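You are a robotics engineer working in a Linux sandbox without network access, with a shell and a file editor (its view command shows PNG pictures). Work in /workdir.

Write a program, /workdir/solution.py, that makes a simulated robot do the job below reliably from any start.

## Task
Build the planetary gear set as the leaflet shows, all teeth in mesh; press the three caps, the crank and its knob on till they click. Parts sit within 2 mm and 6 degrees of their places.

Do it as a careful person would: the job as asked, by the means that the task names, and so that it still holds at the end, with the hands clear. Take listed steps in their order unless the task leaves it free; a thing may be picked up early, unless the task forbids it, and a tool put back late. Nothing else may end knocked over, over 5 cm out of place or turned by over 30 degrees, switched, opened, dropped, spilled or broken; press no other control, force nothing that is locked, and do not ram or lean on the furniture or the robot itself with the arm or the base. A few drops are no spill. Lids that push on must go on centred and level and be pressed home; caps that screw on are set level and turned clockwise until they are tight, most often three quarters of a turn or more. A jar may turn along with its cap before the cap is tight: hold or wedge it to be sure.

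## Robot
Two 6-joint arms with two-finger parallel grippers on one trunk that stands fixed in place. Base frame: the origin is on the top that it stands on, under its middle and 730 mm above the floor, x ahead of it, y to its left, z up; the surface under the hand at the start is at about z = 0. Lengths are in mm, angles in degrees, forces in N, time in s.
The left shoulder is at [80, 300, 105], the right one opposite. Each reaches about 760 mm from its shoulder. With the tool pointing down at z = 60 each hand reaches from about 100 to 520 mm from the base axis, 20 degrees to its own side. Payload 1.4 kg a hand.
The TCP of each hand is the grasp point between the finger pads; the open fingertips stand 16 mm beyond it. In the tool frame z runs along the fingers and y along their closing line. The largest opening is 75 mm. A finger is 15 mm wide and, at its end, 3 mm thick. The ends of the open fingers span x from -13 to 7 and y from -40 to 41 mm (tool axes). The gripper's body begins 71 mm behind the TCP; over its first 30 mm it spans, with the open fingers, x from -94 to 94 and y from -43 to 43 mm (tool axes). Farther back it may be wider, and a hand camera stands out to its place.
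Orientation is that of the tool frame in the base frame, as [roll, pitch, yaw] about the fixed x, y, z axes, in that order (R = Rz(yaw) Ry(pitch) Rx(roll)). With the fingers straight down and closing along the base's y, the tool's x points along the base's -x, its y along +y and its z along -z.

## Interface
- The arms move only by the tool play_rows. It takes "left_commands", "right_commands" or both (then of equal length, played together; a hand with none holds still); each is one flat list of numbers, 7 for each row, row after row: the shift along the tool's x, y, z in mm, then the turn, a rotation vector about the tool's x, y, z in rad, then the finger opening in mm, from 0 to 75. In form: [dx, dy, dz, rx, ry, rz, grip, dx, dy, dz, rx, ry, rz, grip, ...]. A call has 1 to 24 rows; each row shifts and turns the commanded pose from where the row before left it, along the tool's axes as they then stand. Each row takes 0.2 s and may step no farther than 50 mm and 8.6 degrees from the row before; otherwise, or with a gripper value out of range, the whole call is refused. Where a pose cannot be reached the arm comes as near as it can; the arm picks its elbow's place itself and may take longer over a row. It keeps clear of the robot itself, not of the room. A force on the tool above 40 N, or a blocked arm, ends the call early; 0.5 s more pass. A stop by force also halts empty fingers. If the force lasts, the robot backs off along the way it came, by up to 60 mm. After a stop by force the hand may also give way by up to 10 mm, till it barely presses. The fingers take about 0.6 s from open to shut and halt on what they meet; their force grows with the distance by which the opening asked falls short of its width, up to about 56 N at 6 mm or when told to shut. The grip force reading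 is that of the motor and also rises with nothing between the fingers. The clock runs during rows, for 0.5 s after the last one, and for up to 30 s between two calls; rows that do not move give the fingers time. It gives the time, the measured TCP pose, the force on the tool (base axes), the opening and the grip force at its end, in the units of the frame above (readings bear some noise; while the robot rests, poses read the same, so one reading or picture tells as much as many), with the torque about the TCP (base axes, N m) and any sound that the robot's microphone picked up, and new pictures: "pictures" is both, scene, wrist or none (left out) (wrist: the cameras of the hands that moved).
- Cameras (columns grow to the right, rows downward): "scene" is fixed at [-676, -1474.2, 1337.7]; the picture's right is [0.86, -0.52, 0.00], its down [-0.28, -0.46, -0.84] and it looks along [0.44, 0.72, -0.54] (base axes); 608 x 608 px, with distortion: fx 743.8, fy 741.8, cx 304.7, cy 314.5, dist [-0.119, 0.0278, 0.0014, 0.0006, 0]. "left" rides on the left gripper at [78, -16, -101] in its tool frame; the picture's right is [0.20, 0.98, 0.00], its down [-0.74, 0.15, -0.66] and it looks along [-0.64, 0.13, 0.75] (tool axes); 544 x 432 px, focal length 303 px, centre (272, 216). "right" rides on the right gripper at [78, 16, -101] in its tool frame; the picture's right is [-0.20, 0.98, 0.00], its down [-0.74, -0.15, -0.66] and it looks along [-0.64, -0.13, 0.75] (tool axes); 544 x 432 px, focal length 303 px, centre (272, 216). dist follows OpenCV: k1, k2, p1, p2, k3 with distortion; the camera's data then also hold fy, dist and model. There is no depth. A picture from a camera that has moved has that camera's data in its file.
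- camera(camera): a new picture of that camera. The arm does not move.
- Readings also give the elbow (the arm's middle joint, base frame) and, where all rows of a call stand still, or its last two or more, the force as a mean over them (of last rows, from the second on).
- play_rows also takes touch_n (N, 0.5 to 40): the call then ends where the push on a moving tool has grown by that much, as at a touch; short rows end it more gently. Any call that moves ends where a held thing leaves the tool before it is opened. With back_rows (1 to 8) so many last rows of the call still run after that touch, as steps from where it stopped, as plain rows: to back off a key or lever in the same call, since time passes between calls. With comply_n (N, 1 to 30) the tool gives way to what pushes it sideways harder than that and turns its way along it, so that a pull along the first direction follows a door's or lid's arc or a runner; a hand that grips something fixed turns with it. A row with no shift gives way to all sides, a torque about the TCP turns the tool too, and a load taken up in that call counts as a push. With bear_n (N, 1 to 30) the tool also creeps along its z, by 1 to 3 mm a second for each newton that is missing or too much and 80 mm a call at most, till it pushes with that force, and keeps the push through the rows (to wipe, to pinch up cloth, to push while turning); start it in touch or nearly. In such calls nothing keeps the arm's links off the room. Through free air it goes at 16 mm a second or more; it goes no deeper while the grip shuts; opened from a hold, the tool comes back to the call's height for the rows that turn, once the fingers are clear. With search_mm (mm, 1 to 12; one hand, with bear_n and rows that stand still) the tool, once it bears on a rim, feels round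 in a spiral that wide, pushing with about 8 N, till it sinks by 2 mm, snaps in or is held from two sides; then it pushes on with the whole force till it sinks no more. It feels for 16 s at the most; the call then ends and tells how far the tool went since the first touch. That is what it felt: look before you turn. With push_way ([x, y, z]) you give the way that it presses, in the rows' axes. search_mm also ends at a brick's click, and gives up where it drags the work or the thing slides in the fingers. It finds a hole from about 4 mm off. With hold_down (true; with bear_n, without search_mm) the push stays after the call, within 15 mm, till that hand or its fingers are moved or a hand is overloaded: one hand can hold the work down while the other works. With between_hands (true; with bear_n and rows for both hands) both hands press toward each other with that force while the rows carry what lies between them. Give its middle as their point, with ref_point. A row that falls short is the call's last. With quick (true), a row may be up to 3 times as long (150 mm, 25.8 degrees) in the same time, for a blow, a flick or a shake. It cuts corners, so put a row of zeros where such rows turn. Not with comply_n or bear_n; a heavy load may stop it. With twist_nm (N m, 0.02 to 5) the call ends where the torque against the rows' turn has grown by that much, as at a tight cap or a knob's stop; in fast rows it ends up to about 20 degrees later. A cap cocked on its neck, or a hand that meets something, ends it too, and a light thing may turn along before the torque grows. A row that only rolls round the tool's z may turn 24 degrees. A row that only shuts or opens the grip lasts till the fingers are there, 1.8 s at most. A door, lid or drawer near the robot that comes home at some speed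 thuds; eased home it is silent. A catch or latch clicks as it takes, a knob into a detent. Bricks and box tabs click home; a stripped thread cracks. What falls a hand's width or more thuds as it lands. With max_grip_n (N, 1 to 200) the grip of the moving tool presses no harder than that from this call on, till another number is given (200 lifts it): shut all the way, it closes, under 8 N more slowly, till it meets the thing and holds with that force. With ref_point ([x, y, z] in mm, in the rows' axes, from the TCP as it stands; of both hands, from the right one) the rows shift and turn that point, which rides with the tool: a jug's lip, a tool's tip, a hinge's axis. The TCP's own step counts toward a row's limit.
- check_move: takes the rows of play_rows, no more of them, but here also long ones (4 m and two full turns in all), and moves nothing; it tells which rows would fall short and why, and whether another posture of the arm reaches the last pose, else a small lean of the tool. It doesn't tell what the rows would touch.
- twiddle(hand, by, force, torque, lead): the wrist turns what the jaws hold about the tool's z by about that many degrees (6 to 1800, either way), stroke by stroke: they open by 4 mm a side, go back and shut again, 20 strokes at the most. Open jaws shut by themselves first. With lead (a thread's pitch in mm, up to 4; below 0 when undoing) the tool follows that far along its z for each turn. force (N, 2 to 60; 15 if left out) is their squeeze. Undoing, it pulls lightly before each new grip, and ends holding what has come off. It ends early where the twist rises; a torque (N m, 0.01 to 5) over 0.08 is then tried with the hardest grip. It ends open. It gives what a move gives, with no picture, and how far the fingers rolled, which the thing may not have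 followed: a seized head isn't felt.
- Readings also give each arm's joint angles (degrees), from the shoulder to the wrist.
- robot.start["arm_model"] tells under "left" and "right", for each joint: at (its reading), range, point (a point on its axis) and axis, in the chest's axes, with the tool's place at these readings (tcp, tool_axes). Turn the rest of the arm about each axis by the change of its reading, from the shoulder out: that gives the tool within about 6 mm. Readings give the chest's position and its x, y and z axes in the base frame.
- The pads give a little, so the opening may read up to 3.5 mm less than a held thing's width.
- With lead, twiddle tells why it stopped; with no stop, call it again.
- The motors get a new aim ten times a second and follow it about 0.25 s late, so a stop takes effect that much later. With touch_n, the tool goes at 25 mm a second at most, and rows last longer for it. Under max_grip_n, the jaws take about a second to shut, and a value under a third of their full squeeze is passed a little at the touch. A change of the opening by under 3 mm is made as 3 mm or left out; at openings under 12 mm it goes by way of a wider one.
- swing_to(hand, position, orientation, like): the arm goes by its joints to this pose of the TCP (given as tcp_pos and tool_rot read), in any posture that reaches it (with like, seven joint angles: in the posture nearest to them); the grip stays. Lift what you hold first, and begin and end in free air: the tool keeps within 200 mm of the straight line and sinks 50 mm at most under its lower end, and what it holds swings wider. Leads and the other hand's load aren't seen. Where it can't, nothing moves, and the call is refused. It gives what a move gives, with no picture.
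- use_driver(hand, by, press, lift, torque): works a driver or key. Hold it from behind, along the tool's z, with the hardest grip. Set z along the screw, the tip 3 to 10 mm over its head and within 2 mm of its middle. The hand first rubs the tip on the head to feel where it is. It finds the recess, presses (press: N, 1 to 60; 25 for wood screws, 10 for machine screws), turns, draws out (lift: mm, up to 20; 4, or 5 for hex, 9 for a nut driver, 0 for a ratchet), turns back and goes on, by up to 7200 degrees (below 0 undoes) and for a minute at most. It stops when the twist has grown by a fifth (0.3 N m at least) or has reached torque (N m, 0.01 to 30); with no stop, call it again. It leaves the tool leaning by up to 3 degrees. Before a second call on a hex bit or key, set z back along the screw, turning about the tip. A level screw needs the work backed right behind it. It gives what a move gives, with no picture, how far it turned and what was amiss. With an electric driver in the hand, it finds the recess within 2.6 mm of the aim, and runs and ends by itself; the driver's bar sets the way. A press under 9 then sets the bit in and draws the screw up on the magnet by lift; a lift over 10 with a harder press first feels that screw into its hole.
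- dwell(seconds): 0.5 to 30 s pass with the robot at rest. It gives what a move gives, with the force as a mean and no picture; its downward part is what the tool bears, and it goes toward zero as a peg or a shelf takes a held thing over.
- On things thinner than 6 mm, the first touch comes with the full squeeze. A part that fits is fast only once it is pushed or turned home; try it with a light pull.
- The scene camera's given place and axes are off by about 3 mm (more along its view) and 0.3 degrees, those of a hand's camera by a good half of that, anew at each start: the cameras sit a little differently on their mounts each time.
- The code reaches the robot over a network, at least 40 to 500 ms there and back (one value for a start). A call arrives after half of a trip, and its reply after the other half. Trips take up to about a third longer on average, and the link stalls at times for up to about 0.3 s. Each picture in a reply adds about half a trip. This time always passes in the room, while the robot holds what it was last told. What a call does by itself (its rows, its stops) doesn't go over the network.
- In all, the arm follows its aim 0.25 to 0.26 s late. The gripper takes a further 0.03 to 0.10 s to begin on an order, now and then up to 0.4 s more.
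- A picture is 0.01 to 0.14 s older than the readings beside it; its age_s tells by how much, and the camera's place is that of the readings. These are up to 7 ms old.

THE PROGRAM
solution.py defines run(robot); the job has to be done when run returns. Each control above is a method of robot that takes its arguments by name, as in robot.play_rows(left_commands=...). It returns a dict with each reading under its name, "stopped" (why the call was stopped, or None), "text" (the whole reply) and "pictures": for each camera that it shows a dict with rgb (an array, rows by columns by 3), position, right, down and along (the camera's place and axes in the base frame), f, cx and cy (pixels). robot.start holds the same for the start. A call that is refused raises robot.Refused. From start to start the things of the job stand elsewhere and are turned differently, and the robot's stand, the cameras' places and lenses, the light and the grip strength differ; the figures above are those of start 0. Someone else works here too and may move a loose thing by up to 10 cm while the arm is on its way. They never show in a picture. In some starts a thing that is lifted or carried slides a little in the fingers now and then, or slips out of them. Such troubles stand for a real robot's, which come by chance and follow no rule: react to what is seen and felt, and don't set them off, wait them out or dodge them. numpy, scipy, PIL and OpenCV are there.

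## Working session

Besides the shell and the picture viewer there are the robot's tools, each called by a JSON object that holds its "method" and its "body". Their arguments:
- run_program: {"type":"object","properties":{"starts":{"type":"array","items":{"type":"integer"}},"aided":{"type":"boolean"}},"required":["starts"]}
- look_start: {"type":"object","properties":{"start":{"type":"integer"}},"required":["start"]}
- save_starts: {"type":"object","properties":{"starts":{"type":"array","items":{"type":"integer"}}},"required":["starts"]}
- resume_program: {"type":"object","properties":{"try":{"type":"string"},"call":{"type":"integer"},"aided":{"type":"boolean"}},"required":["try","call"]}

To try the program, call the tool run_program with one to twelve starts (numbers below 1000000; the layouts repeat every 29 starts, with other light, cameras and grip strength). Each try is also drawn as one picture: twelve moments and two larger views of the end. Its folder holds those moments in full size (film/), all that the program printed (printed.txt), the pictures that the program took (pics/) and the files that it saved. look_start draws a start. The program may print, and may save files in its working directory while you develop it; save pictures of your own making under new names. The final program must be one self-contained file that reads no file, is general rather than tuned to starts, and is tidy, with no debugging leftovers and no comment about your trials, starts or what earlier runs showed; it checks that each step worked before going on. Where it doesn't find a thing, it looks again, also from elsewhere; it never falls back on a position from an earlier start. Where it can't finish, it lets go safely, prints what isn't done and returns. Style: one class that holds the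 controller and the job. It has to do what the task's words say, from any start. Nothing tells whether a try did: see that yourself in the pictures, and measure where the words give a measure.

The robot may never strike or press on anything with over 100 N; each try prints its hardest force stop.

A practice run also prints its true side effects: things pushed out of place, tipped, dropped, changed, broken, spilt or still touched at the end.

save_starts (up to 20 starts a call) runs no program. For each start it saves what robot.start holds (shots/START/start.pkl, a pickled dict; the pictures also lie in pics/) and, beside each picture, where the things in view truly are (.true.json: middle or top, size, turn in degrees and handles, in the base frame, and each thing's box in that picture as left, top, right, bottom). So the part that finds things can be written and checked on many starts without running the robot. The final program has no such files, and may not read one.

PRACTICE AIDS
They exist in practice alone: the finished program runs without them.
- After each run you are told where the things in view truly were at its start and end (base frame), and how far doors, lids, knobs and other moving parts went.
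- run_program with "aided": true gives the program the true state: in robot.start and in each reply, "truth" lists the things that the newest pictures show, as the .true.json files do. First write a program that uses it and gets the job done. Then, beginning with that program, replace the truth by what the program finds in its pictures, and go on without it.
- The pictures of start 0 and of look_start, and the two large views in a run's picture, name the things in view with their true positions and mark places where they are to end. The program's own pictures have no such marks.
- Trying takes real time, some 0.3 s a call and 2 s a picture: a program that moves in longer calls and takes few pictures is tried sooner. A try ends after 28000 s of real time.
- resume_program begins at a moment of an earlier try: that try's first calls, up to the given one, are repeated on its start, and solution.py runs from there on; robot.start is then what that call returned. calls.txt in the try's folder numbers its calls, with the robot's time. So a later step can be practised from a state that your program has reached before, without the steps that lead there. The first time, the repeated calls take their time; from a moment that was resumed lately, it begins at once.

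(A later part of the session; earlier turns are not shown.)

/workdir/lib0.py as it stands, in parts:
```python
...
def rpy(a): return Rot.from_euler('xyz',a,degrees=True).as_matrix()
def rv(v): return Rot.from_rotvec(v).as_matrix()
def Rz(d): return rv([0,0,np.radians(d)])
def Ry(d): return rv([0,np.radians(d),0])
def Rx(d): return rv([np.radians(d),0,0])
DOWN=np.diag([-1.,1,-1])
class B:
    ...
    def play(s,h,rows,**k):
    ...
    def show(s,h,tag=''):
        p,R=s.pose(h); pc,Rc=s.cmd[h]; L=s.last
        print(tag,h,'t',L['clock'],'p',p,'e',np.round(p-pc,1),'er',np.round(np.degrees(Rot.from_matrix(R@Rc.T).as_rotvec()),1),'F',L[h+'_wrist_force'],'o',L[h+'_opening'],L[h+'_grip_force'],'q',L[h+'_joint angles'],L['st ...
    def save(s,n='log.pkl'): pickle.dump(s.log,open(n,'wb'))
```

{"method": "run_program", "body": {"starts": [1], "aided": true}}

```text
start 1: the program ran to its end; ended at 50 s after 38 calls; force stops 1, the hardest at 40 N; side effects: none; picture: runs/004_start1/film.png
truly, at the start (base frame, mm): gear base middle [360.0, 40.0, 18.0], turned -90.0 degrees; ring gear middle [332.0, 255.0, 6.0], turned -102.0 degrees; planet gear middle [328.0, -229.0, 6.0], turned 12.0 degrees; planet gear middle [340.0, 139.0, 6.0], turned 7.0 degrees; planet gear middle [188.0, 4.0, 6.0], turned -13.0 degrees; sun gear middle [307.0, -119.0, 21.0], turned -71.0 degrees; planet carrier middle [131.0, 134.0, 4.0], turned 128.0 degrees; pin cap middle [257.0, 89.0, 6.0], turned 140.0 degrees; pin cap middle [231.0, 198.0, 6.0], turned -76.0 degrees; pin cap middle [263.0, -266.0, 6.0], turned -4.0 degrees; crank arm middle [245.0, -165.0, 9.0], turned -93.0 degrees; crank knob middle [245.0, 46.0, 7.0], turned -134.0 degrees; square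 stem middle [435.0, -330.0, 60.0], turned -90.0 degrees; vise head middle [340.0, -305.0, 23.0], turned -98.0 degrees; brass sleeve middle [350.0, -375.0, 18.0], turned -82.0 degrees; rotary crank middle [267.0, -319.0, 12.0], turned -80.0 degrees
truly, at the end (base frame, mm): gear base middle [360.0, 40.0, 18.0], turned -90.0 degrees; ring gear middle [329.0, 256.0, 6.0], turned -102.0 degrees; planet gear middle [328.0, -229.0, 6.0], turned 12.0 degrees; planet gear middle [340.0, 139.0, 6.0], turned 7.0 degrees; planet gear middle [188.0, 4.0, 6.0], turned -13.0 degrees; sun gear middle [307.0, -119.0, 21.0], turned -71.0 degrees; planet carrier middle [131.0, 134.0, 4.0], turned 128.0 degrees; pin cap middle [257.0, 89.0, 6.0], turned 140.0 degrees; pin cap middle [231.0, 198.0, 6.0], turned -76.0 degrees; pin cap middle [263.0, -266.0, 6.0], turned -4.0 degrees; crank arm middle [245.0, -165.0, 9.0], turned -93.0 degrees; crank knob middle [245.0, 46.0, 7.0], turned -134.0 degrees; rotary crank middle [267.0, -319.0, 12.0], turned -80.0 degrees; vise head middle [340.0, -305.0, 23.0], turned -98.0 degrees; brass sleeve middle [350.0, -375.0, 18.0], turned -82.0 degrees; square stem middle [435.0, -330.0, 60.0], turned -90.0 degrees
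 0.0 q [39.3, 5.4, 0.0, 109.6, 66.1, 88.8, 9.2] 
cap left t 31.7 p [242.8 135.4  16.6] e [-14.2  46.4 -23.4] er [-0.4  1.3 -0.1] F [1.9, -1.8, 7.4] o 74.9 0.1 q [39.5, 9.8, 0.0, 119.5, 51.4, 88.9, 9.5] 
 left t 32.8 p [243.2 136.7  78.7] e [-13.8  47.7 -31.3] er [-0.1  1.7  0. ] F [-2.8, 1.4, -0.8] o 75.1 0.0 q [39.3, 5.8, 0.0, 109.4, 66.1, 88.9, 9.2] 
 left t 33.9 p [233.1  94.6  81. ] e [-11.9  48.6 -29. ] er [-0.4  1.3 -0.1] F [-2.2, 2.6, -0.6] o 75.1 0.0 q [46.5, 9.7, 0.0, 104.2, 66.7, 88.8, 16.4] 
knob left t 35.2 p [232.1  93.5  17.5] e [-12.9  47.5 -22.5] er [-0.3  1.3  0. ] F [0.2, -0.3, 0.5] o 75.1 0.0 q [46.8, 14.0, 0.0, 114.1, 52.6, 88.9, 16.8] stopped in row 3 (left hand): the force on the tool passed its limit at 40 N (the readings are from after the stop); the commanded pose is now the measured one
 left t 36.3 p [233.5  94.5  84.9] e [-11.5  48.5 -25.1] er [0.  1.6 0.1] F [-1.9, 2.3, -2.4] o 75.1 0.0 q [46.5, 10.2, 0.0, 102.9, 68.1, 88.9, 16.5] 
 left t 37.3 p [176.   51.2  87.2] e [-12.   47.2 -22.8] er [-0.1  1.4 -0.1] F [-1.1, 1.2, -1.3] o 75.1 0.0 q [59.7, 9.7, 0.0, 102.9, 68.0, 88.8, 29.6] 
planet left t 38.5 p [175.2  50.5  20.4] e [-12.8  46.5 -19.6] er [-0.5  1.2  0. ] F [1.4, 0.9, 0.4] o 75.1 0.1 q [59.9, 13.5, 0.0, 114.0, 52.6, 88.7, 29.8] 
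 left t 39.6 p [176.4  52.2  87.3] e [-11.6  48.2 -22.7] er [0.  1.5 0.1] F [-1.8, 2.6, -1.4] o 75.1 0.1 q [59.5, 9.8, 0.0, 102.8, 68.2, 88.7, 29.6] 
 left t 41.9 p [289.9 346.5 123.6] e [-10.1  46.5 -26.4] er [-0.3  1.2 -0.1] F [1.9, 0.5, 0.9] o 75.1 0.0 q [-9.7, 2.4, 0.0, 102.7, 76.1, 89.9, -9.8] 
 right t 43.7 p [ 306.3 -119.2  128.6] e [-0.7 -0.2 -1.4] er [-0.   0.2 -0. ] F [0.1, -0.7, -1.4] o 75.1 0.0 q [35.4, 17.2, 0.0, 83.9, 79.1, 89.8, 5.4] 
sun right t 45.0 p [ 307.4 -118.9   57.7] e [0.4 0.1 2.7] er [ 0.4 -0.1 -0.2] F [0.6, 0.8, 0.0] o 75.1 0.0 q [35.3, 18.4, 0.0, 98.5, 62.8, 89.7, 5.4] 
 right t 46.0 p [ 305.9 -119.7  126.9] e [-1.1 -0.7 -3.1] er [-0.1  0.6 -0.1] F [-1.2, 0.3, -1.8] o 75.1 0.0 q [35.3, 17.4, 0.0, 84.1, 79.0, 89.8, 5.4] 
 right t 47.0 p [ 245.4 -164.8  129.4] e [ 0.4  0.2 -0.6] er [-0.1  0.5 -0.2] F [2.0, 1.9, 1.8] o 75.1 0.0 q [35.0, 0.6, 0.0, 103.0, 76.8, 89.8, 5.2] 
crank right t 48.4 p [ 245.1 -163.9   47.3] e [0.1 1.1 2.3] er [ 0.2  0.  -0.1] F [-0.1, 0.5, 0.6] o 75.1 0.0 q [35.2, 3.1, 0.0, 119.5, 57.3, 89.8, 5.3] 
 right t 49.8 p [ 244.1 -164.7  128.5] e [-0.9  0.3 -1.5] er [-0.   0.4 -0.1] F [0.4, 1.2, 0.8] o 75.1 0.0 q [35.1, 0.4, 0.0, 103.6, 76.5, 89.8, 5.2]
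```

```bash
cd /workdir; ls runs/004_start1 runs/004_start1/pics | tr '\n' ' '; cut -c1-420 runs/004_start1/printed.txt | head -75; head -12 runs/004_start1/calls.txt | cut -c1-200
```

```text
runs/004_start1: calls.txt film film.png log.pkl pics printed.txt solution.py  runs/004_start1/pics: 000_left.json 000_left.png 000_right.json 000_right.png 000_scene.json 000_scene.png 004_left.json 004_left.png 005_left.json 005_left.png 008_left.json 008_left.png 009_left.json 009_left.png 012_left.json 012_left.png 013_left.json 013_left.png 015_left.json 015_left.png 017_left.json 017_left.png 018_left.json 018_left.png 019_left.json 019_left.png 022_left.json 022_left.png 025_left.json 025_left.png 029_left.json 029_left.png 033_left.json 033_left.png 036_left.json 036_left.png 041_right.json 041_right.png 045_right.json 045_right.png /workdir/runs/004_start1 ['.link', 'solution.py', 'printed.txt', 'pics'] True
zero left t 0.8 p [397.5 296.7 108.7] e [ 0.1 -0.3  0. ] er [-0.  -0.  -0.1] F [-0.4, -0.3, -0.3] o 75.1 0.0 q [0.4, 25.6, 0.0, 77.1, 78.5, 89.8, 0.4] 
zero left t 1.6 p [397.5 296.7 108.7] e [ 0.1 -0.3  0. ] er [-0.  -0.  -0.1] F [-1.6, -0.1, -0.5] o 75.1 0.1 q [0.4, 25.6, 0.0, 77.1, 78.5, 89.8, 0.4] 
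clock: 1.6
left_tcp_pos: [397.5, 296.7, 108.7]
left_tool_rot: [-179.8, -1.1, 179.9]
left_wrist_force: [-1.6, -0.1, -0.5]
left_mean force: [0.09, -0.14, 0.02]
left_moment: [0.0, 0.03, 0.0]
left_opening: 75.1
left_grip_force: 0.1
left_joint angles: [0.4, 25.6, 0.0, 77.1, 78.5, 89.8, 0.4]
left_elbow: [193.9, 299.2, 343.2]
right_tcp_pos: [398.8, -296.5, 118.5]
right_tool_rot: [179.8, -1.6, -179.9]
right_wrist_force: [0.8, 0.4, 0.4]
right_mean force: [0.06, -0.22, 0.05]
right_moment: [0.0, -0.04, -0.01]
right_opening: 75.1
right_grip_force: 0.0
right_joint angles: [0.4, 26.5, 0.0, 73.6, 81.5, 89.7, 0.3]
right_elbow: [197.8, -299.1, 341.1]
left joints allow a turn about the tool's z of: [120.0, -120.0]
chest position: [0.0, -0.2, 105.1]
chest axes: [[1.0, 0.0, 0.0], [0.0, 1.0, 0.0], [0.0, 0.0, 1.0]]
dict_keys(['stopped', 'text', 'clock', 'left_tcp_pos', 'left_tool_rot', 'left_wrist_force', 'left_mean force', 'left_moment', 'left_opening', 'left_grip_force', 'left_joint angles', 'left_elbow', 'right_tcp_pos', 'right_tool_rot', 'right_wrist_force', 'right_mean force', 'right_moment', 'right_opening', 'right_grip_force', 'right_joint angles', 'right_elbow', "left joints allow a turn about the tool's z of", 'chest p
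up left t 2.7 p [397.3 296.6 148.7] e [ -0.1  -0.4 -20. ] er [-0.  -0.2 -0.1] F [-1.7, 0.0, -1.1] o 75.1 0.0 q [0.5, 26.3, 0.0, 66.8, 87.8, 89.8, 0.4] 
leaf left t 4.3 p [419.3 169.4 178.6] e [ -0.7  -0.6 -21.4] er [ 0.1  0.1 -0.1] F [5.5, -1.7, 2.6] o 75.1 0.1 q [21.7, 12.8, 0.0, 78.8, 65.1, 99.0, 19.7] 
leaf left t 5.8 p [400.1 170.6  90.6] e [  0.1   0.6 -19.4] er [-0.  -0.4  0. ] F [0.5, 0.5, 0.6] o 75.1 0.1 q [21.8, 11.8, 0.0, 99.2, 49.9, 97.4, 20.6] 
 left t 7.0 p [398.4 170.3 180. ] e [ -1.6   0.3 -20. ] er [-0.  -0.3 -0.1] F [-4.3, 1.6, -2.4] o 75.1 0.1 q [22.0, 12.6, 0.0, 77.7, 70.7, 97.4, 20.6] 
leaf left t 8.4 p [418.8  59.  179.6] e [ -1.2  -1.  -20.4] er [-0.4 -0.4 -0.3] F [-2.0, 0.7, -1.1] o 75.1 0.0 q [36.3, 26.8, 0.0, 59.2, 72.8, 104.3, 33.4] 
leaf left t 9.9 p [399.8  61.   88.7] e [ -0.2   1.  -21.3] er [ 0.3 -0.1  0. ] F [2.0, -1.0, 1.1] o 75.1 0.1 q [36.5, 24.8, 0.0, 82.1, 56.9, 102.0, 34.8] 
 left t 11.2 p [399.4  61.4 180. ] e [ -0.6   1.4 -20. ] er [ 0.1 -0.3  0. ] F [-3.6, 2.9, -3.1] o 75.1 0.0 q [36.5, 27.6, 0.0, 56.8, 79.0, 102.0, 34.7] 
leaf left t 12.2 p [410.5  -3.5 179.3] e [ -9.5  46.5 -20.7] er [-0.5  1.7 -0.1] F [5.8, -4.9, 3.5] o 75.1 0.0 q [42.9, 42.9, 0.0, 32.0, 87.1, 105.2, 40.4] 
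leaf left t 13.7 p [389.8  -3.1  87.9] e [-10.2  46.9 -22.1] er [ 0.1  1.8 -0.1] F [1.2, -1.5, 0.7] o 75.1 0.1 q [43.5, 35.1, 0.0, 66.2, 65.3, 102.5, 42.0] 
 left t 15.2 p [393.2  -4.  168.6] e [ -6.8  46.  -31.4] er [-0.5  1.2  0. ] F [-5.7, 6.1, -4.7] o 75.1 0.1 q [43.3, 42.0, 0.0, 35.7, 88.1, 102.4, 41.9] 
base left t 16.8 p [347.6  86.3  88. ] e [-12.4  46.3 -32. ] er [0.1 1.8 0.1] F [1.4, 0.0, -0.4] o 75.1 0.1 q [32.4, 29.3, 0.0, 76.4, 75.9, 89.1, 32.5] 
base left t 18.1 p [347.1  86.1  40.7] e [-12.9  46.1 -29.3] er [-0.2  1.3  0. ] F [-0.5, -0.7, -0.1] o 75.1 0.0 q [32.5, 29.9, 0.0, 86.2, 64.8, 89.1, 32.5] 
base left t 19.1 p [346.5  86.4  27.1] e [-13.5  46.4 -27.9] er [-0.2  1.4  0. ] F [0.6, -1.2, 1.4] o 75.1 0.1 q [32.5, 30.6, 0.0, 88.3, 62.2, 89.1, 32.5] 
clock: 19.1
left_tcp_pos: [346.5, 86.4, 27.1]
left_tool_rot: [-179.8, -1.4, -180.0]
left_wrist_force: [0.6, -1.2, 1.4]
left_moment: [0.12, 0.01, 0.02]
left_opening: 75.1
left_grip_force: 0.1
left_joint angles: [32.5, 30.6, 0.0, 88.3, 62.2, 89.1, 32.5]
left_elbow: [190.0, 217.0, 332.0]
right_tcp_pos: [398.8, -296.5, 118.5]
right_tool_rot: [179.8, -1.6, -179.9]
right_wrist_force: [0.3, 0.7, 0.4]
right_moment: [0.04, -0.03, -0.01]
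right_opening: 75.1
right_grip_force: 0.1
right_joint angles: [0.4, 26.5, 0.0, 73.6, 81.5, 89.7, 0.3]
right_elbow: [197.8, -299.1, 341.1]
left joints allow a turn about the tool's z of: [160.0, -80.0]
chest position: [0.0, -0.2, 105.1]
chest axes: [[1.0, 0.0, 0.0], [0.0, 1.0, 0.0], [0.0, 0.0, 1.0]]
[{'name': 'gear base', 'centre': [360.0, 40.0, 18.0], 'size': [121.0, 140.0, 36.0], 'yaw': -90.0, 'tilt': 0, 'foot_top_z': [0.0, 36.0]}, {'name': 'ring gear', 'centre': [332.0, 255.0, 6.0], 'size': [112.0, 112.0, 11.0], 'yaw': -102.0, 'tilt': 0, 'foot_top_z': [0.0, 11.0]}, {'name': 'planet gear', 'centre': [328.0, -229.0, 6.0], 'size': [34.0, 34.0, 12.0], 'yaw': 12.0, 'tilt': 0, 'foot_top_z': [0.0, 12.0]}, {'name': '
base left t 20.6 p [287.6  87.9  71.4] e [-12.4  47.9 -28.6] er [-0.4  1.3  0.1] F [0.0, -0.2, -0.4] o 75.1 0.1 q [32.7, 33.5, 0.0, 80.5, 84.0, 78.4, 30.9] 
 left t 22.5 p [319.6 301.2  76.9] e [-12.4  46.2 -33.1] er [-0.4  1.9  0. ] F [2.2, -1.4, -0.5] o 75.1 0.0 q [3.7, 8.5, 0.0, 106.7, 66.6, 89.5, -26.3] 
ring left t 23.7 p [318.8 301.4  16.3] e [-13.2  46.4 -23.7] er [-0.   0.9  0. ] F [1.0, -1.5, 7.5] o 74.9 0.0 q [3.9, 11.7, 0.0, 117.3, 51.9, 89.9, -26.1] 
 left t 24.8 p [319.9 301.6  76.4] e [-12.1  46.6 -33.6] er [ 0.1  1.7 -0.2] F [0.2, 0.3, -2.6] o 75.1 0.0 q [3.9, 8.4, 0.0, 107.0, 66.3, 89.9, -26.3] 
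 left t 26.6 p [119.9 181.   83.5] e [-11.1  47.  -26.5] er [-0.6  1.3 -0.1] F [2.8, -1.1, 0.6] o 75.1 0.0 q [53.9, -21.8, 0.0, 131.7, 70.3, 88.6, 23.8] 
carrier left t 27.8 p [117.  180.9  17.5] e [-14.   46.9 -22.5] er [-0.5  1.4  0. ] F [0.9, -0.6, 6.0] o 74.9 0.1 q [54.6, -17.5, 0.0, 144.6, 53.4, 88.6, 24.7] 
 left t 28.9 p [117.9 182.5  82.3] e [-13.1  48.5 -27.7] er [-0.1  1.6 -0.1] F [-1.3, 0.9, -2.2] o 75.1 0.1 q [54.1, -21.7, 0.0, 132.0, 70.5, 88.6, 24.0] 
 left t 30.3 p [242.5 137.1  79.4] e [-14.5  48.1 -30.6] er [-0.4  1.6 -0.1] F [-3.7, 3.2, -1.6] o 75.1 0.0 q [39.3, 5.4, 0.0, 109.6, 66.1, 88.8, 9.2] 
cap left t 31.7 p [242.8 135.4  16.6] e [-14.2  46.4 -23.4] er [-0.4  1.3 -0.1] F [1.9, -1.8, 7.4] o 74.9 0.1 q [39.5, 9.8, 0.0, 119.5, 51.4, 88.9, 9.5] 
 left t 32.8 p [243.2 136.7  78.7] e [-13.8  47.7 -31.3] er [-0.1  1.7  0. ] F [-2.8, 1.4, -0.8] o 75.1 0.0 q [39.3, 5.8, 0.0, 109.4, 66.1, 88.9, 9.2] 
 left t 33.9 p [233.1  94.6  81. ] e [-11.9  48.6 -29. ] er [-0.4  1.3 -0.1] F [-2.2, 2.6, -0.6] o 75.1 0.0 q [46.5, 9.7, 0.0, 104.2, 66.7, 88.8, 16.4] 
knob left t 35.2 p [232.1  93.5  17.5] e [-12.9  47.5 -22.5] er [-0.3  1.3  0. ] F [0.2, -0.3, 0.5] o 75.1 0.0 q [46.8, 14.0, 0.0, 114.1, 52.6, 88.9, 16.8] stopped in row 3 (left hand): the force on the tool passed its limit at 40 N (the readings are from after the stop); the commanded pose is now the measured one
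 left t 36.3 p [233.5  94.5  84.9] e [-11.5  48.5 -25.1] er [0.  1.6 0.1] F [-1.9, 2.3, -2.4] o 75.1 0.0 q [46.5, 10.2, 0.0, 102.9, 68.1, 88.9, 16.5] 
 left t 37.3 p [176.   51.2  87.2] e [-12.   47.2 -22.8] er [-0.1  1.4 -0.1] F [-1.1, 1.2, -1.3] o 75.1 0.0 q [59.7, 9.7, 0.0, 102.9, 68.0, 88.8, 29.6] 
planet left t 38.5 p [175.2  50.5  20.4] e [-12.8  46.5 -19.6] er [-0.5  1.2  0. ] F [1.4, 0.9, 0.4] o 75.1 0.1 q [59.9, 13.5, 0.0, 114.0, 52.6, 88.7, 29.8] 
1 0.8 s play_rows
2 1.6 s play_rows
3 2.7 s play_rows
4 4.3 s play_rows
5 5.8 s play_rows
6 7.0 s play_rows
7 8.4 s play_rows
8 9.9 s play_rows
9 11.2 s play_rows
10 12.2 s play_rows
11 13.7 s play_rows
12 15.2 s play_rows
```

```bash
cd /workdir; cat > mont.py <<'E'
import sys,cv2,numpy as np
# mont.py out cols scale rot files...
out,cols,sc,rot=sys.argv[1],int(sys.argv[2]),float(sys.argv[3]),int(sys.argv[4])
ims=[]
for f in sys.argv[5:]:
    crop=None
    if ':' in f: f,c=f.split(':'); crop=list(map(int,c.split(',')))
    im=cv2.imread(f)
    if crop: im=im[crop[1]:crop[3],crop[0]:crop[2]]
    if rot: im=im[::-1,::-1]
    im=cv2.resize(im,None,fx=sc,fy=sc,interpolation=cv2.INTER_CUBIC if sc>=1 else cv2.INTER_AREA)
    cv2.putText(im,f.split('/')[-1][:-4],(3,14),0,0.5,(255,0,255),1)
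    ims.append(im)
H=max(i.shape[0] for i in ims);W=max(i.shape[1] for i in ims)
ims=[np.pad(i,((0,H-i.shape[0]),(0,W-i.shape[1]),(0,0))) for i in ims]
while len(ims)%cols: ims.append(ims[0]*0)
cv2.imwrite(out,np.vstack([np.hstack(ims[i:i+cols]) for i in range(0,len(ims),cols)]))
E
P=runs/004_start1/pics; python3 mont.py v/a.png 3 1 1 $P/004_left.png $P/008_left.png $P/012_left.png $P/005_left.png $P/009_left.png $P/013_left.png
python3 -c "
import pickle
for e in pickle.load(open('runs/004_start1/log.pkl','rb')):
    t=e['rep']['text'].split('\n')
    x=[l for l in t if ':' not in l[:28] ]
    x=[l for l in x if not 'joints allow' in l]
    if x: print(e['tag'],x)
"
```

```text
up ['left hand out of reach, approached as far as the arm can: row 2 (row 2: joint 4 at its end (1 is at the shoulder); short by 21.0 mm and 0.0 degrees)']
leaf ['left hand out of reach, approached as far as the arm can: row 2 (row 2: joint 4 at its end (1 is at the shoulder); short by 10.0 mm and 0.0 degrees)']
 ['left hand out of reach, approached as far as the arm can: row 3 (row 3: joint 4 at its end (1 is at the shoulder); short by 11.0 mm and 0.0 degrees)']
knob ['stopped in row 3 (left hand): the force on the tool passed its limit at 40 N (the readings are from after the stop); the commanded pose is now the measured one']
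```

View /workdir/v/a.png

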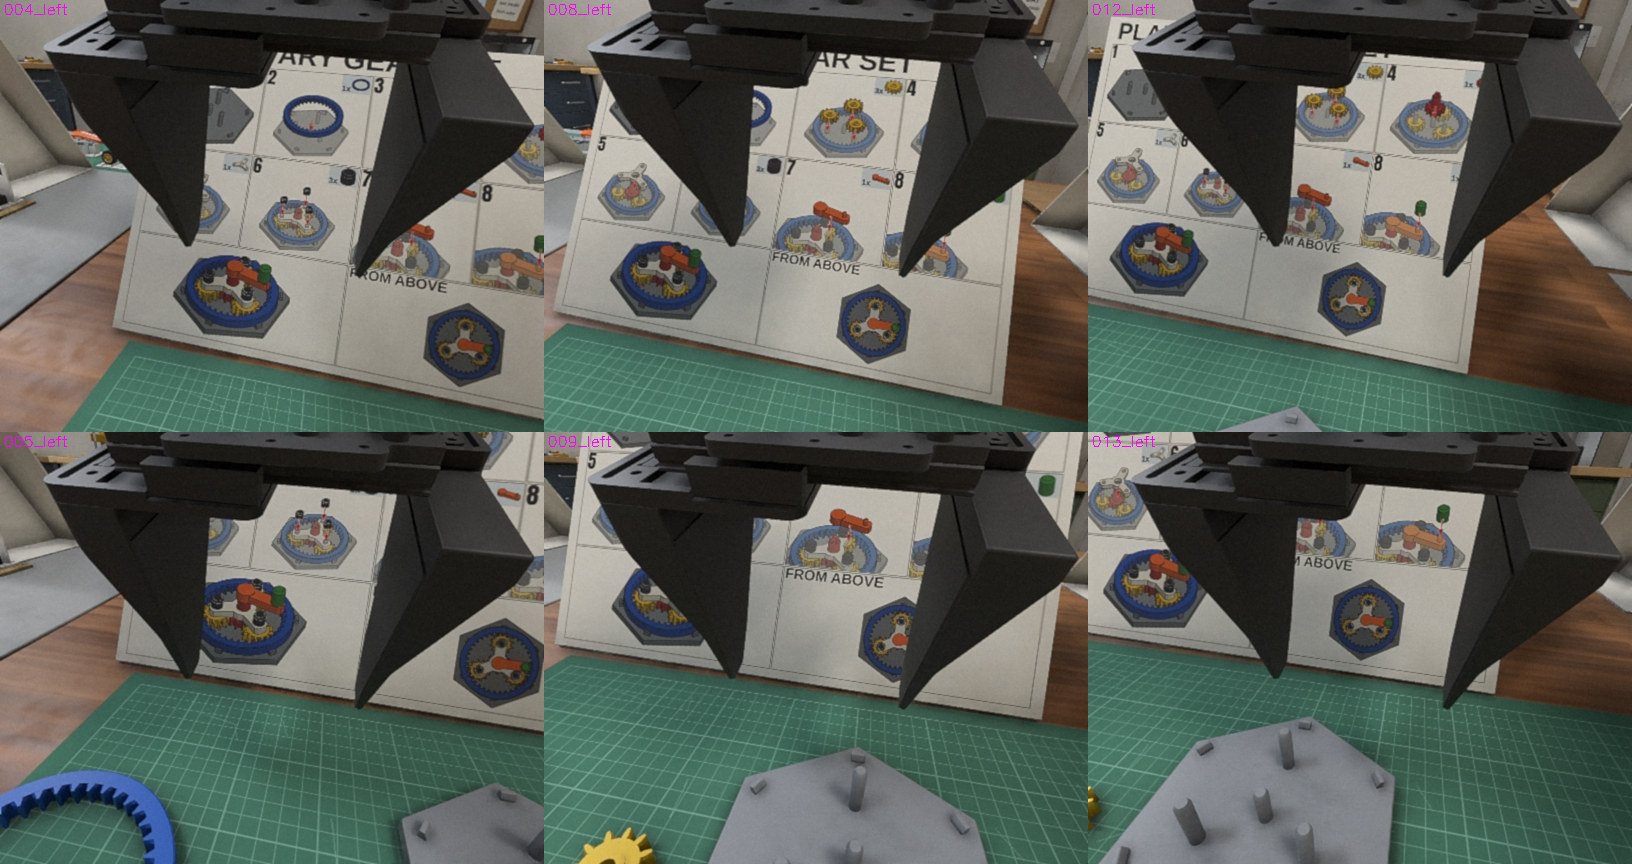

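```bash
cd /workdir; P=runs/004_start1/pics; python3 mont.py v/a.png 3 3.6 1 $P/005_left.png:210,185,350,310 $P/005_left.png:0,135,140,260 $P/009_left.png:190,265,330,390 $P/013_left.png:170,280,310,405 $P/013_left.png:200,180,340,305 $P/008_left.png:170,250,310,375 ; python3 mont.py v/b.png 3 1.1 1 $P/015_left.png $P/017_left.png $P/019_left.png $P/022_left.png  $P/041_right.png $P/045_right.png
```

```text
(no output)
```

View /workdir/v/a.png

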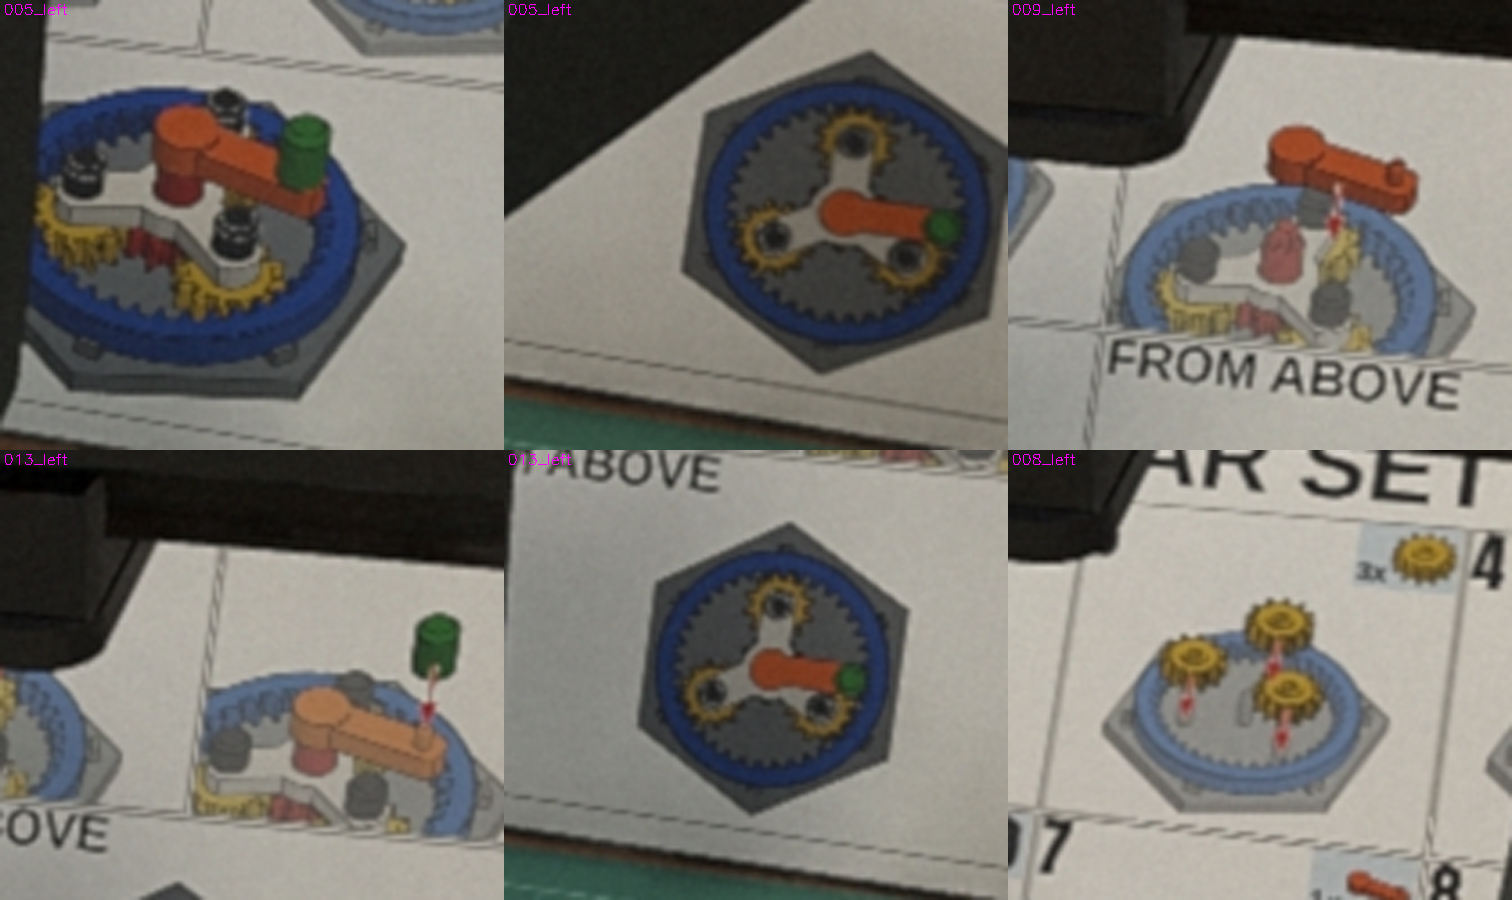

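View /workdir/v/b.png

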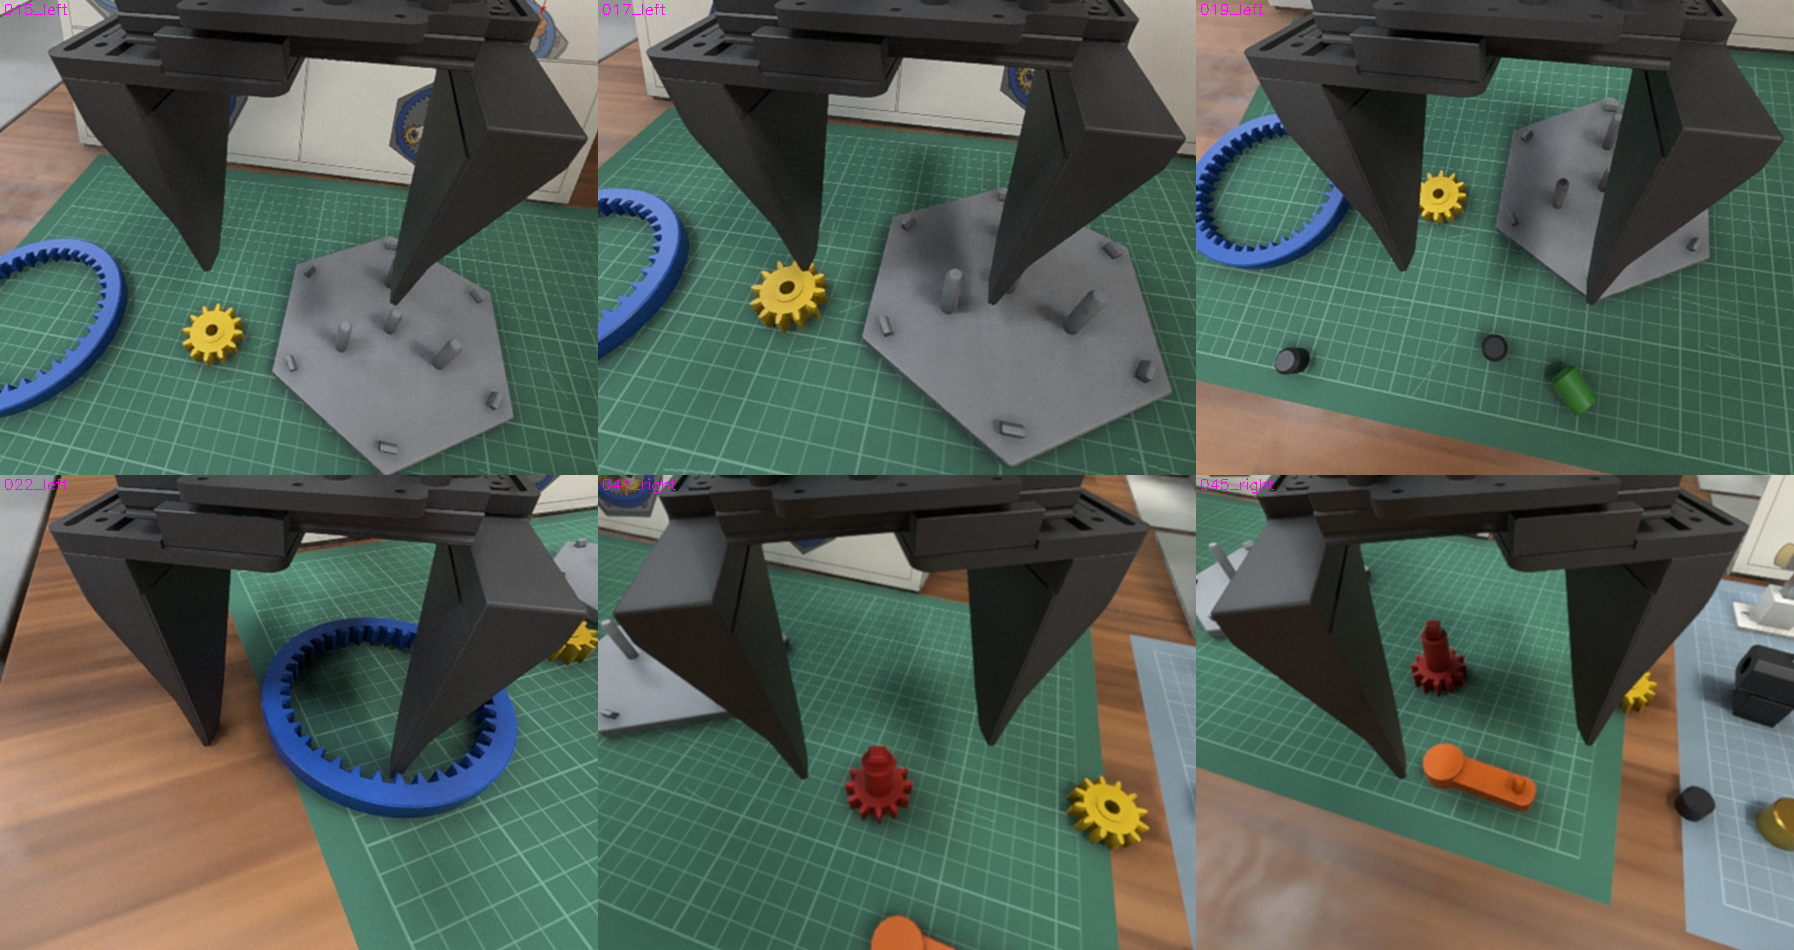

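```bash
cd /workdir; cat > k0.py <<'E'
from lib0 import *
import pickle
np.set_printoptions(precision=2,suppress=True,linewidth=150)
for s in (1,7):
  st=pickle.load(open(f'shots/{s}/start.pkl','rb'))
  for h in ('left','right'):
    m=st['arm_model'][h]; idx=[0,1,3,4,5,6]
    at=np.array(m['at'])[idx];P=np.array(m['point'])[idx]+st['chest position'];A=np.array(m['axis'])[idx];A/=np.linalg.norm(A,axis=1)[:,None]
    def fk(q):
        R=np.eye(3);t=np.zeros(3);pts=[];axs=[]
        for a,p,d in zip(A,P,np.radians(q-at)):
            pts.append(R@p+t);axs.append(R@a)
            r=rv(a*d); t=t+R@(p-r@p); R=R@r
        return R@(np.array(m['tcp'])+st['chest position'])+t,R@np.array(m['tool_axes']).T,np.array(pts),np.array(axs)
    p,R,pts,axs=fk(np.array([0,0,90,90,90,0.]))
    print(s,h,p,'\n',R.ravel(),'\n',pts.ravel(),'\n',axs.ravel())
    if s==1:
        E=[]
        for e in pickle.load(open('runs/004_start1/log.pkl','rb')):
            if e['h']==h:
                r=e['rep'];p,R,_,_=fk(np.array(r[h+'_joint angles'])[idx])
                E.append(np.r_[p-r[h+'_tcp_pos'],np.degrees(Rot.from_matrix(R@rpy(r[h+'_tool_rot']).T).as_rotvec())])
                if h in r.get('pictures',{}) and len(E)%4==0:
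                    c=r['pictures'][h];Rt=rpy(r[h+'_tool_rot'])
                    print('cam',Rt.T@(c['position']-r[h+'_tcp_pos']),np.round(Rt.T@c['right']*100,1),np.round(Rt.T@c['along']*100,1))
        print(np.mean(E,0),np.std(E,0))
for s in range(6):
    r=pickle.load(open(f'shots/{s}/start.pkl','rb'))
    for h in('left','right'):
        c=r['pictures'][h];Rt=rpy(r[h+'_tool_rot'])
        print('cam',Rt.T@(c['position']-r[h+'_tcp_pos']),np.round(Rt.T@c['right']*100,1),np.round(Rt.T@c['along']*100,1),end=' ')
    print()
E
python3 k0.py
```

```text
1 left [280.95 299.86 188.83] 
 [-1. -0. -0.  0.  1.  0.  0.  0. -1.] 
 [ 60.   299.8   64.2   80.   299.74 105.1   79.98 299.74 369.09 324.98 299.8  429.15 364.46 299.76 355.12 324.95 299.79 319.83] 
 [ 0.  0. -1.  0.  1.  0.  0.  1. -0.  0.  1. -0.  1. -0. -0.  0. -0.  1.]
cam [  77.2   -16.02 -101.79] [20.3 97.9  0.1] [-64.3  13.3  75.4]
cam [  77.4   -15.95 -101.88] [20.4 97.9  0. ] [-64.2  13.3  75.5]
cam [  78.05  -16.01 -101.8 ] [20.3 97.9 -0.1] [-64.2  13.4  75.5]
cam [  77.68  -15.94 -102.33] [20.3 97.9  0. ] [-64.2  13.3  75.5]
[ 0.02 -0.22  0.12  0.   -0.   -0.  ] [0.21 0.2  0.2  0.05 0.05 0.06]
1 right [ 281.02 -300.15  188.8 ] 
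 [-1.  0.  0.  0.  1.  0. -0.  0. -1.] 
 [  60.   -300.2    64.2    80.   -300.14  105.1    79.99 -300.13  369.18  324.98 -300.14  429.13  364.48 -300.19  355.11  324.95 -300.17  319.79] 
 [ 0.  0.  1.  0.  1.  0.  0.  1.  0.  0.  1. -0. -1.  0.  0.  0.  0. -1.]
[-0.04 -0.2   0.03  0.    0.    0.01] [0.19 0.17 0.3  0.05 0.07 0.04]
7 left [280.96 300.06 188.88] 
 [-1.  0. -0.  0.  1.  0.  0. -0. -1.] 
 [ 60.   300.1   64.2   80.   300.04 105.1   79.98 300.06 369.11 325.01 300.06 429.18 364.49 300.13 355.15 325.   300.15 319.86] 
 [ 0.  0. -1. -0.  1.  0. -0.  1. -0. -0.  1.  0.  1.  0. -0.  0. -0.  1.]
7 right [ 281.03 -299.92  188.83] 
 [-1.  0.  0.  0.  1. -0. -0. -0. -1.] 
 [  60.   -299.9    64.2    80.   -299.84  105.1    79.93 -299.92  369.09  325.   -299.93  429.15  364.48 -299.89  355.17  325.01 -299.95  319.82] 
 [ 0.  0.  1.  0.  1.  0.  0.  1. -0.  0.  1. -0. -1.  0. -0.  0. -0. -1.]
cam [  78.05  -16.06 -101.83] [20.2 97.9 -0.1] [-64.3  13.4  75.4] cam [  78.08   15.73 -101.31] [-20.2  97.9  -0. ] [-64.3 -13.3  75.4] 
cam [  77.67  -15.96 -101.87] [20.3 97.9 -0. ] [-64.2  13.3  75.5] cam [  77.56   15.95 -101.22] [-20.2  97.9  -0. ] [-64.3 -13.2  75.5] 
cam [  77.91  -15.88 -102.37] [20.4 97.9  0.1] [-64.3  13.3  75.5] cam [  77.89   15.95 -101.54] [-20.3  97.9   0.2] [-64.2 -13.4  75.5] 
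cam [  77.85  -16.06 -102.6 ] [20.4 97.9 -0.1] [-64.3  13.5  75.4] cam [  77.8    15.99 -101.23] [-20.2  97.9  -0.1] [-64.4 -13.2  75.3] 
cam [  77.97  -16.38 -102.09] [20.2 97.9 -0. ] [-64.4  13.3  75.3] cam [  77.49   16.32 -101.42] [-20.3  97.9  -0.1] [-64.3 -13.2  75.4] 
cam [  77.75  -16.39 -101.97] [20.3 97.9  0.1] [-64.4  13.2  75.4] cam [  77.36   16.2  -101.48] [-20.4  97.9  -0.1] [-64.2 -13.3  75.5] 
```

```bash
cd /workdir; cat >> lib0.py <<'E'
SIDE={'left':1,'right':-1}
LO=np.array([-148,-88,2,-88,2,-118.]);HI=np.array([173,118,175,88,178,118.])
def fk(h,q):
    s=SIDE[h]
    R=Rz(-s*q[0]); p=np.array([60,300.*s,105])+R@[20,0,0]
    R=R@Ry(q[1]); p=p+R@[0,0,264]
    R=R@Ry(q[2]-90); p=p+R@[245,0,60]
    R=R@Ry(q[3]-90); p=p+R@[0,0,-74]
    R=R@Rx(s*(q[4]-90))@Rz(s*q[5])
    return p+R@[-44,0,-166.3],R@DOWN
def ik(h,p,R):
    s=SIDE[h]
    W=np.array(p)+R@[-44,0,-166.3]-[60,300*s,105]
    az=np.degrees(np.arctan2(W[1],W[0])); A=Rz(-az)@R@DOWN
    a,b,c=Rot.from_matrix(A).as_euler('YXZ',degrees=True)
    J=Rz(-az)@W+Ry(a)@[0,0,74]-[20,0,0]
    L=np.hypot(J[0],J[2]); F=np.hypot(245,60)
    cs=(L*L-264**2-F*F)/(2*264*F)
    if abs(cs)>1: return None
    e=np.arccos(cs)
    q2=np.degrees(np.arctan2(J[0],J[2])-np.arctan2(F*np.sin(e),264+F*cs))
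    q3=np.degrees(e+np.arctan2(60,245))
    return np.array([-s*az,q2,q3,a+180-q2-q3,90+s*b,s*c])
def margin(h,p,R):
    q=ik(h,p,R)
    if q is None: return -99
    return min((q-LO).min(),(HI-q).min(),q[2]-28)
def joints(r,h): return np.array(r[h+'_joint angles'])[[0,1,3,4,5,6]]
def jgo(b,h,p,R,g=None,tag='',hold=1,**k):
    "joint-space path"
    q0=ik(h,*b.cmd[h]);q1=ik(h,p,R)
    n=int(max(1,np.ceil(np.abs(q1-q0).max()/5)))
    rows=[]
    for i in range(1,n+1): rows+=b.rows(h,*fk(h,q0+(q1-q0)*i/n),g)
    b.play(h,rows+[[0]*6+[b.g[h]]]*hold,**k); b.show(h,tag)
    b.log.append(dict(h=h,cmd=b.cmd[h],rep=b.last,tag=tag))
E
cat > k1.py <<'E'
from lib0 import *
E=[]
for e in pickle.load(open('runs/004_start1/log.pkl','rb')):
    r=e['rep'];h=e['h'];q=joints(r,h);p,R=fk(h,q)
    E.append(np.r_[p-r[h+'_tcp_pos'],np.degrees(Rot.from_matrix(R@rpy(r[h+'_tool_rot']).T).as_rotvec()),ik(h,p,R)-q])
print(np.round(np.mean(E,0),2),np.round(np.abs(E).max(0),2))
# reach with tool pitched forward by t, radial
for z in (15,60,100,150):
  for t in (0,10,20,30,45):
    ok=[r for r in range(80,800,5) if margin('left',[60+r,300,z],Ry(-t)@DOWN)>3]
    print(z,t,ok[0],ok[-1],end=' | ')
  print()
E
python3 k1.py
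cat > e2.py <<'E'
def run(robot):
    b=B(robot); rng=np.random.default_rng(1)
    T={t['name']:t for t in robot.start['truth']}
    c=np.array(T['gear base']['centre'],float)
    for h in ('left','right'):
        s=SIDE[h]; home=b.cmd[h]
        az=np.degrees(np.arctan2(c[1]-300*s,c[0]-60))
        n=0
        while n<24:
            R=Rz(az+rng.uniform(-100,100))@Ry(rng.uniform(-10,25))@Rx(rng.uniform(-15,15))@DOWN
            cam=np.array([78,-16*s,-101.]); al=np.array([-.38,.08*s,.92])
            p=c+rng.uniform(-15,15,3)*[1,1,0]-R@(cam+al*rng.uniform(170,260))
            if p[2]<75 or margin(h,p,R)<3 or (p+R@[-90,0,-100])[0]>500: continue
            q0=ik(h,*b.cmd[h]);q1=ik(h,p,R)
            if min(fk(h,q0+(q1-q0)*u)[0][2] for u in np.linspace(0,1,9))<72: continue
            jgo(b,h,p,R,tag='cal',pictures='wrist'); n+=1
        jgo(b,h,*home)
    b.save()
E
cat lib0.py e2.py > solution.py
```

```text
[ 0.02 -0.08 -0.02 -0.   -0.    0.    0.    0.   -0.   -0.    0.    0.  ] [0.53 0.68 0.5  0.12 0.12 0.1  0.   0.   0.   0.   0.   0.  ]
15 0 80 460 | 15 10 80 500 | 15 20 80 545 | 15 30 80 590 | 15 45 135 655 | 
60 0 80 435 | 60 10 80 485 | 60 20 80 530 | 60 30 80 575 | 60 45 115 640 | 
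100 0 80 400 | 100 10 80 465 | 100 20 80 510 | 100 30 80 560 | 100 45 90 630 | 
150 0 135 315 | 150 10 95 415 | 150 20 80 480 | 150 30 80 530 | 150 45 90 605 | 
```

```bash
cd /workdir; sed -i "s/print(tag,h,'t'/if getattr(s,'verbose',0): print(tag,h,'t'/" lib0.py; cat lib0.py e2.py > solution.py
```

```text
(no output)
```

{"method": "run_program", "body": {"starts": [1,2], "aided": true}}

```text
start 1: the program ran to its end; ended at 200 s after 65 calls; force stops 0; side effects: none; picture: runs/005_start1/film.png
truly, at the start (base frame, mm): gear base middle [360.0, 40.0, 18.0], turned -90.0 degrees; ring gear middle [332.0, 255.0, 6.0], turned -102.0 degrees; planet gear middle [328.0, -229.0, 6.0], turned 12.0 degrees; planet gear middle [340.0, 139.0, 6.0], turned 7.0 degrees; planet gear middle [188.0, 4.0, 6.0], turned -13.0 degrees; sun gear middle [307.0, -119.0, 21.0], turned -71.0 degrees; planet carrier middle [131.0, 134.0, 4.0], turned 128.0 degrees; pin cap middle [257.0, 89.0, 6.0], turned 140.0 degrees; pin cap middle [231.0, 198.0, 6.0], turned -76.0 degrees; pin cap middle [263.0, -266.0, 6.0], turned -4.0 degrees; crank arm middle [245.0, -165.0, 9.0], turned -93.0 degrees; crank knob middle [245.0, 46.0, 7.0], turned -134.0 degrees; square stem middle [435.0, -330.0, 60.0], turned -90.0 degrees; vise head middle [340.0, -305.0, 23.0], turned -98.0 degrees; brass sleeve middle [350.0, -375.0, 18.0], turned -82.0 degrees; rotary crank middle [267.0, -319.0, 12.0], turned -80.0 degrees
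truly, at the end (base frame, mm): gear base middle [360.0, 40.0, 18.0], turned -90.0 degrees; ring gear middle [332.0, 255.0, 6.0], turned -102.0 degrees; planet gear middle [328.0, -229.0, 6.0], turned 12.0 degrees; planet gear middle [340.0, 139.0, 6.0], turned 7.0 degrees; planet gear middle [188.0, 4.0, 6.0], turned -13.0 degrees; sun gear middle [307.0, -119.0, 21.0], turned -71.0 degrees; planet carrier middle [131.0, 134.0, 4.0], turned 128.0 degrees; pin cap middle [257.0, 89.0, 6.0], turned 140.0 degrees; pin cap middle [231.0, 198.0, 6.0], turned -76.0 degrees; pin cap middle [263.0, -266.0, 6.0], turned -4.0 degrees; crank arm middle [245.0, -165.0, 9.0], turned -93.0 degrees; crank knob middle [245.0, 46.0, 7.0], turned -134.0 degrees; square stem middle [435.0, -330.0, 60.0], turned -90.0 degrees; vise head middle [340.0, -305.0, 23.0], turned -98.0 degrees; brass sleeve middle [350.0, -375.0, 18.0], turned -82.0 degrees; rotary crank middle [267.0, -319.0, 12.0], turned -80.0 degrees

start 2: the program ran to its end; ended at 196 s after 64 calls; force stops 0; side effects: none; picture: runs/005_start2/film.png
truly, at the start (base frame, mm): gear base middle [347.0, 20.0, 18.0], turned -78.0 degrees; ring gear middle [286.0, 312.0, 6.0], turned 173.0 degrees; planet gear middle [242.0, -140.0, 6.0], turned 16.0 degrees; planet gear middle [198.0, -224.0, 6.0], turned 141.0 degrees; planet gear middle [466.0, -20.0, 6.0], turned 94.0 degrees; sun gear middle [217.0, -26.0, 21.0], turned -22.0 degrees; planet carrier middle [128.0, 89.0, 4.0], turned -49.0 degrees; pin cap middle [392.0, 188.0, 6.0], turned -83.0 degrees; pin cap middle [374.0, -168.0, 6.0], turned -97.0 degrees; pin cap middle [447.0, -265.0, 6.0], turned 141.0 degrees; crank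 arm middle [217.0, 76.0, 9.0], turned 88.0 degrees; crank knob middle [373.0, -257.0, 7.0], turned -93.0 degrees; square stem middle [435.0, -330.0, 60.0], turned -90.0 degrees; vise head middle [340.0, -305.0, 23.0], turned -98.0 degrees; brass sleeve middle [350.0, -375.0, 18.0], turned -82.0 degrees; rotary crank middle [267.0, -319.0, 12.0], turned -80.0 degrees
truly, at the end (base frame, mm): gear base middle [347.0, 20.0, 18.0], turned -78.0 degrees; ring gear middle [286.0, 312.0, 6.0], turned 173.0 degrees; planet gear middle [242.0, -140.0, 6.0], turned 16.0 degrees; planet gear middle [198.0, -224.0, 6.0], turned 141.0 degrees; planet gear middle [466.0, -20.0, 6.0], turned 94.0 degrees; sun gear middle [217.0, -26.0, 21.0], turned -22.0 degrees; planet carrier middle [128.0, 89.0, 4.0], turned -49.0 degrees; pin cap middle [392.0, 188.0, 6.0], turned -83.0 degrees; pin cap middle [374.0, -168.0, 6.0], turned -97.0 degrees; pin cap middle [447.0, -265.0, 6.0], turned 141.0 degrees; crank arm middle [217.0, 76.0, 9.0], turned 88.0 degrees; crank knob middle [373.0, -257.0, 7.0], turned -93.0 degrees; square stem middle [435.0, -330.0, 60.0], turned -90.0 degrees; vise head middle [340.0, -305.0, 23.0], turned -98.0 degrees; brass sleeve middle [350.0, -375.0, 18.0], turned -82.0 degrees; rotary crank middle [267.0, -319.0, 12.0], turned -80.0 degrees
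```

```bash
cd /workdir; ls -l --time-style=full-iso runs/005_start1/solution.py runs/005_start2/solution.py runs/005_start1/log.pkl runs/005_start2/log.pkl | cut -c30-; P=runs/005_start1/pics; python3 mont.py v/a.png 3 1 1 $(ls $P/*_left.png | sed -n '2,4p') $(ls $P/*_right.png | sed -n '2,4p'); head -8 runs/005_start1/calls.txt; cat runs/005_start1/printed.txt | head
```

```text
1304 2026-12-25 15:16:20.095843834 +0000 runs/005_start1/log.pkl
4420 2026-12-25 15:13:47.733629595 +0000 runs/005_start1/solution.py
1136 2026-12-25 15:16:15.903844023 +0000 runs/005_start2/log.pkl
4420 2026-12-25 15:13:47.592414681 +0000 runs/005_start2/solution.py
1 5.2 s play_rows
2 7.1 s play_rows
3 10.4 s play_rows
4 14.8 s play_rows
5 20.4 s play_rows
6 22.5 s play_rows
7 25.8 s play_rows
8 29.4 s play_rows
```

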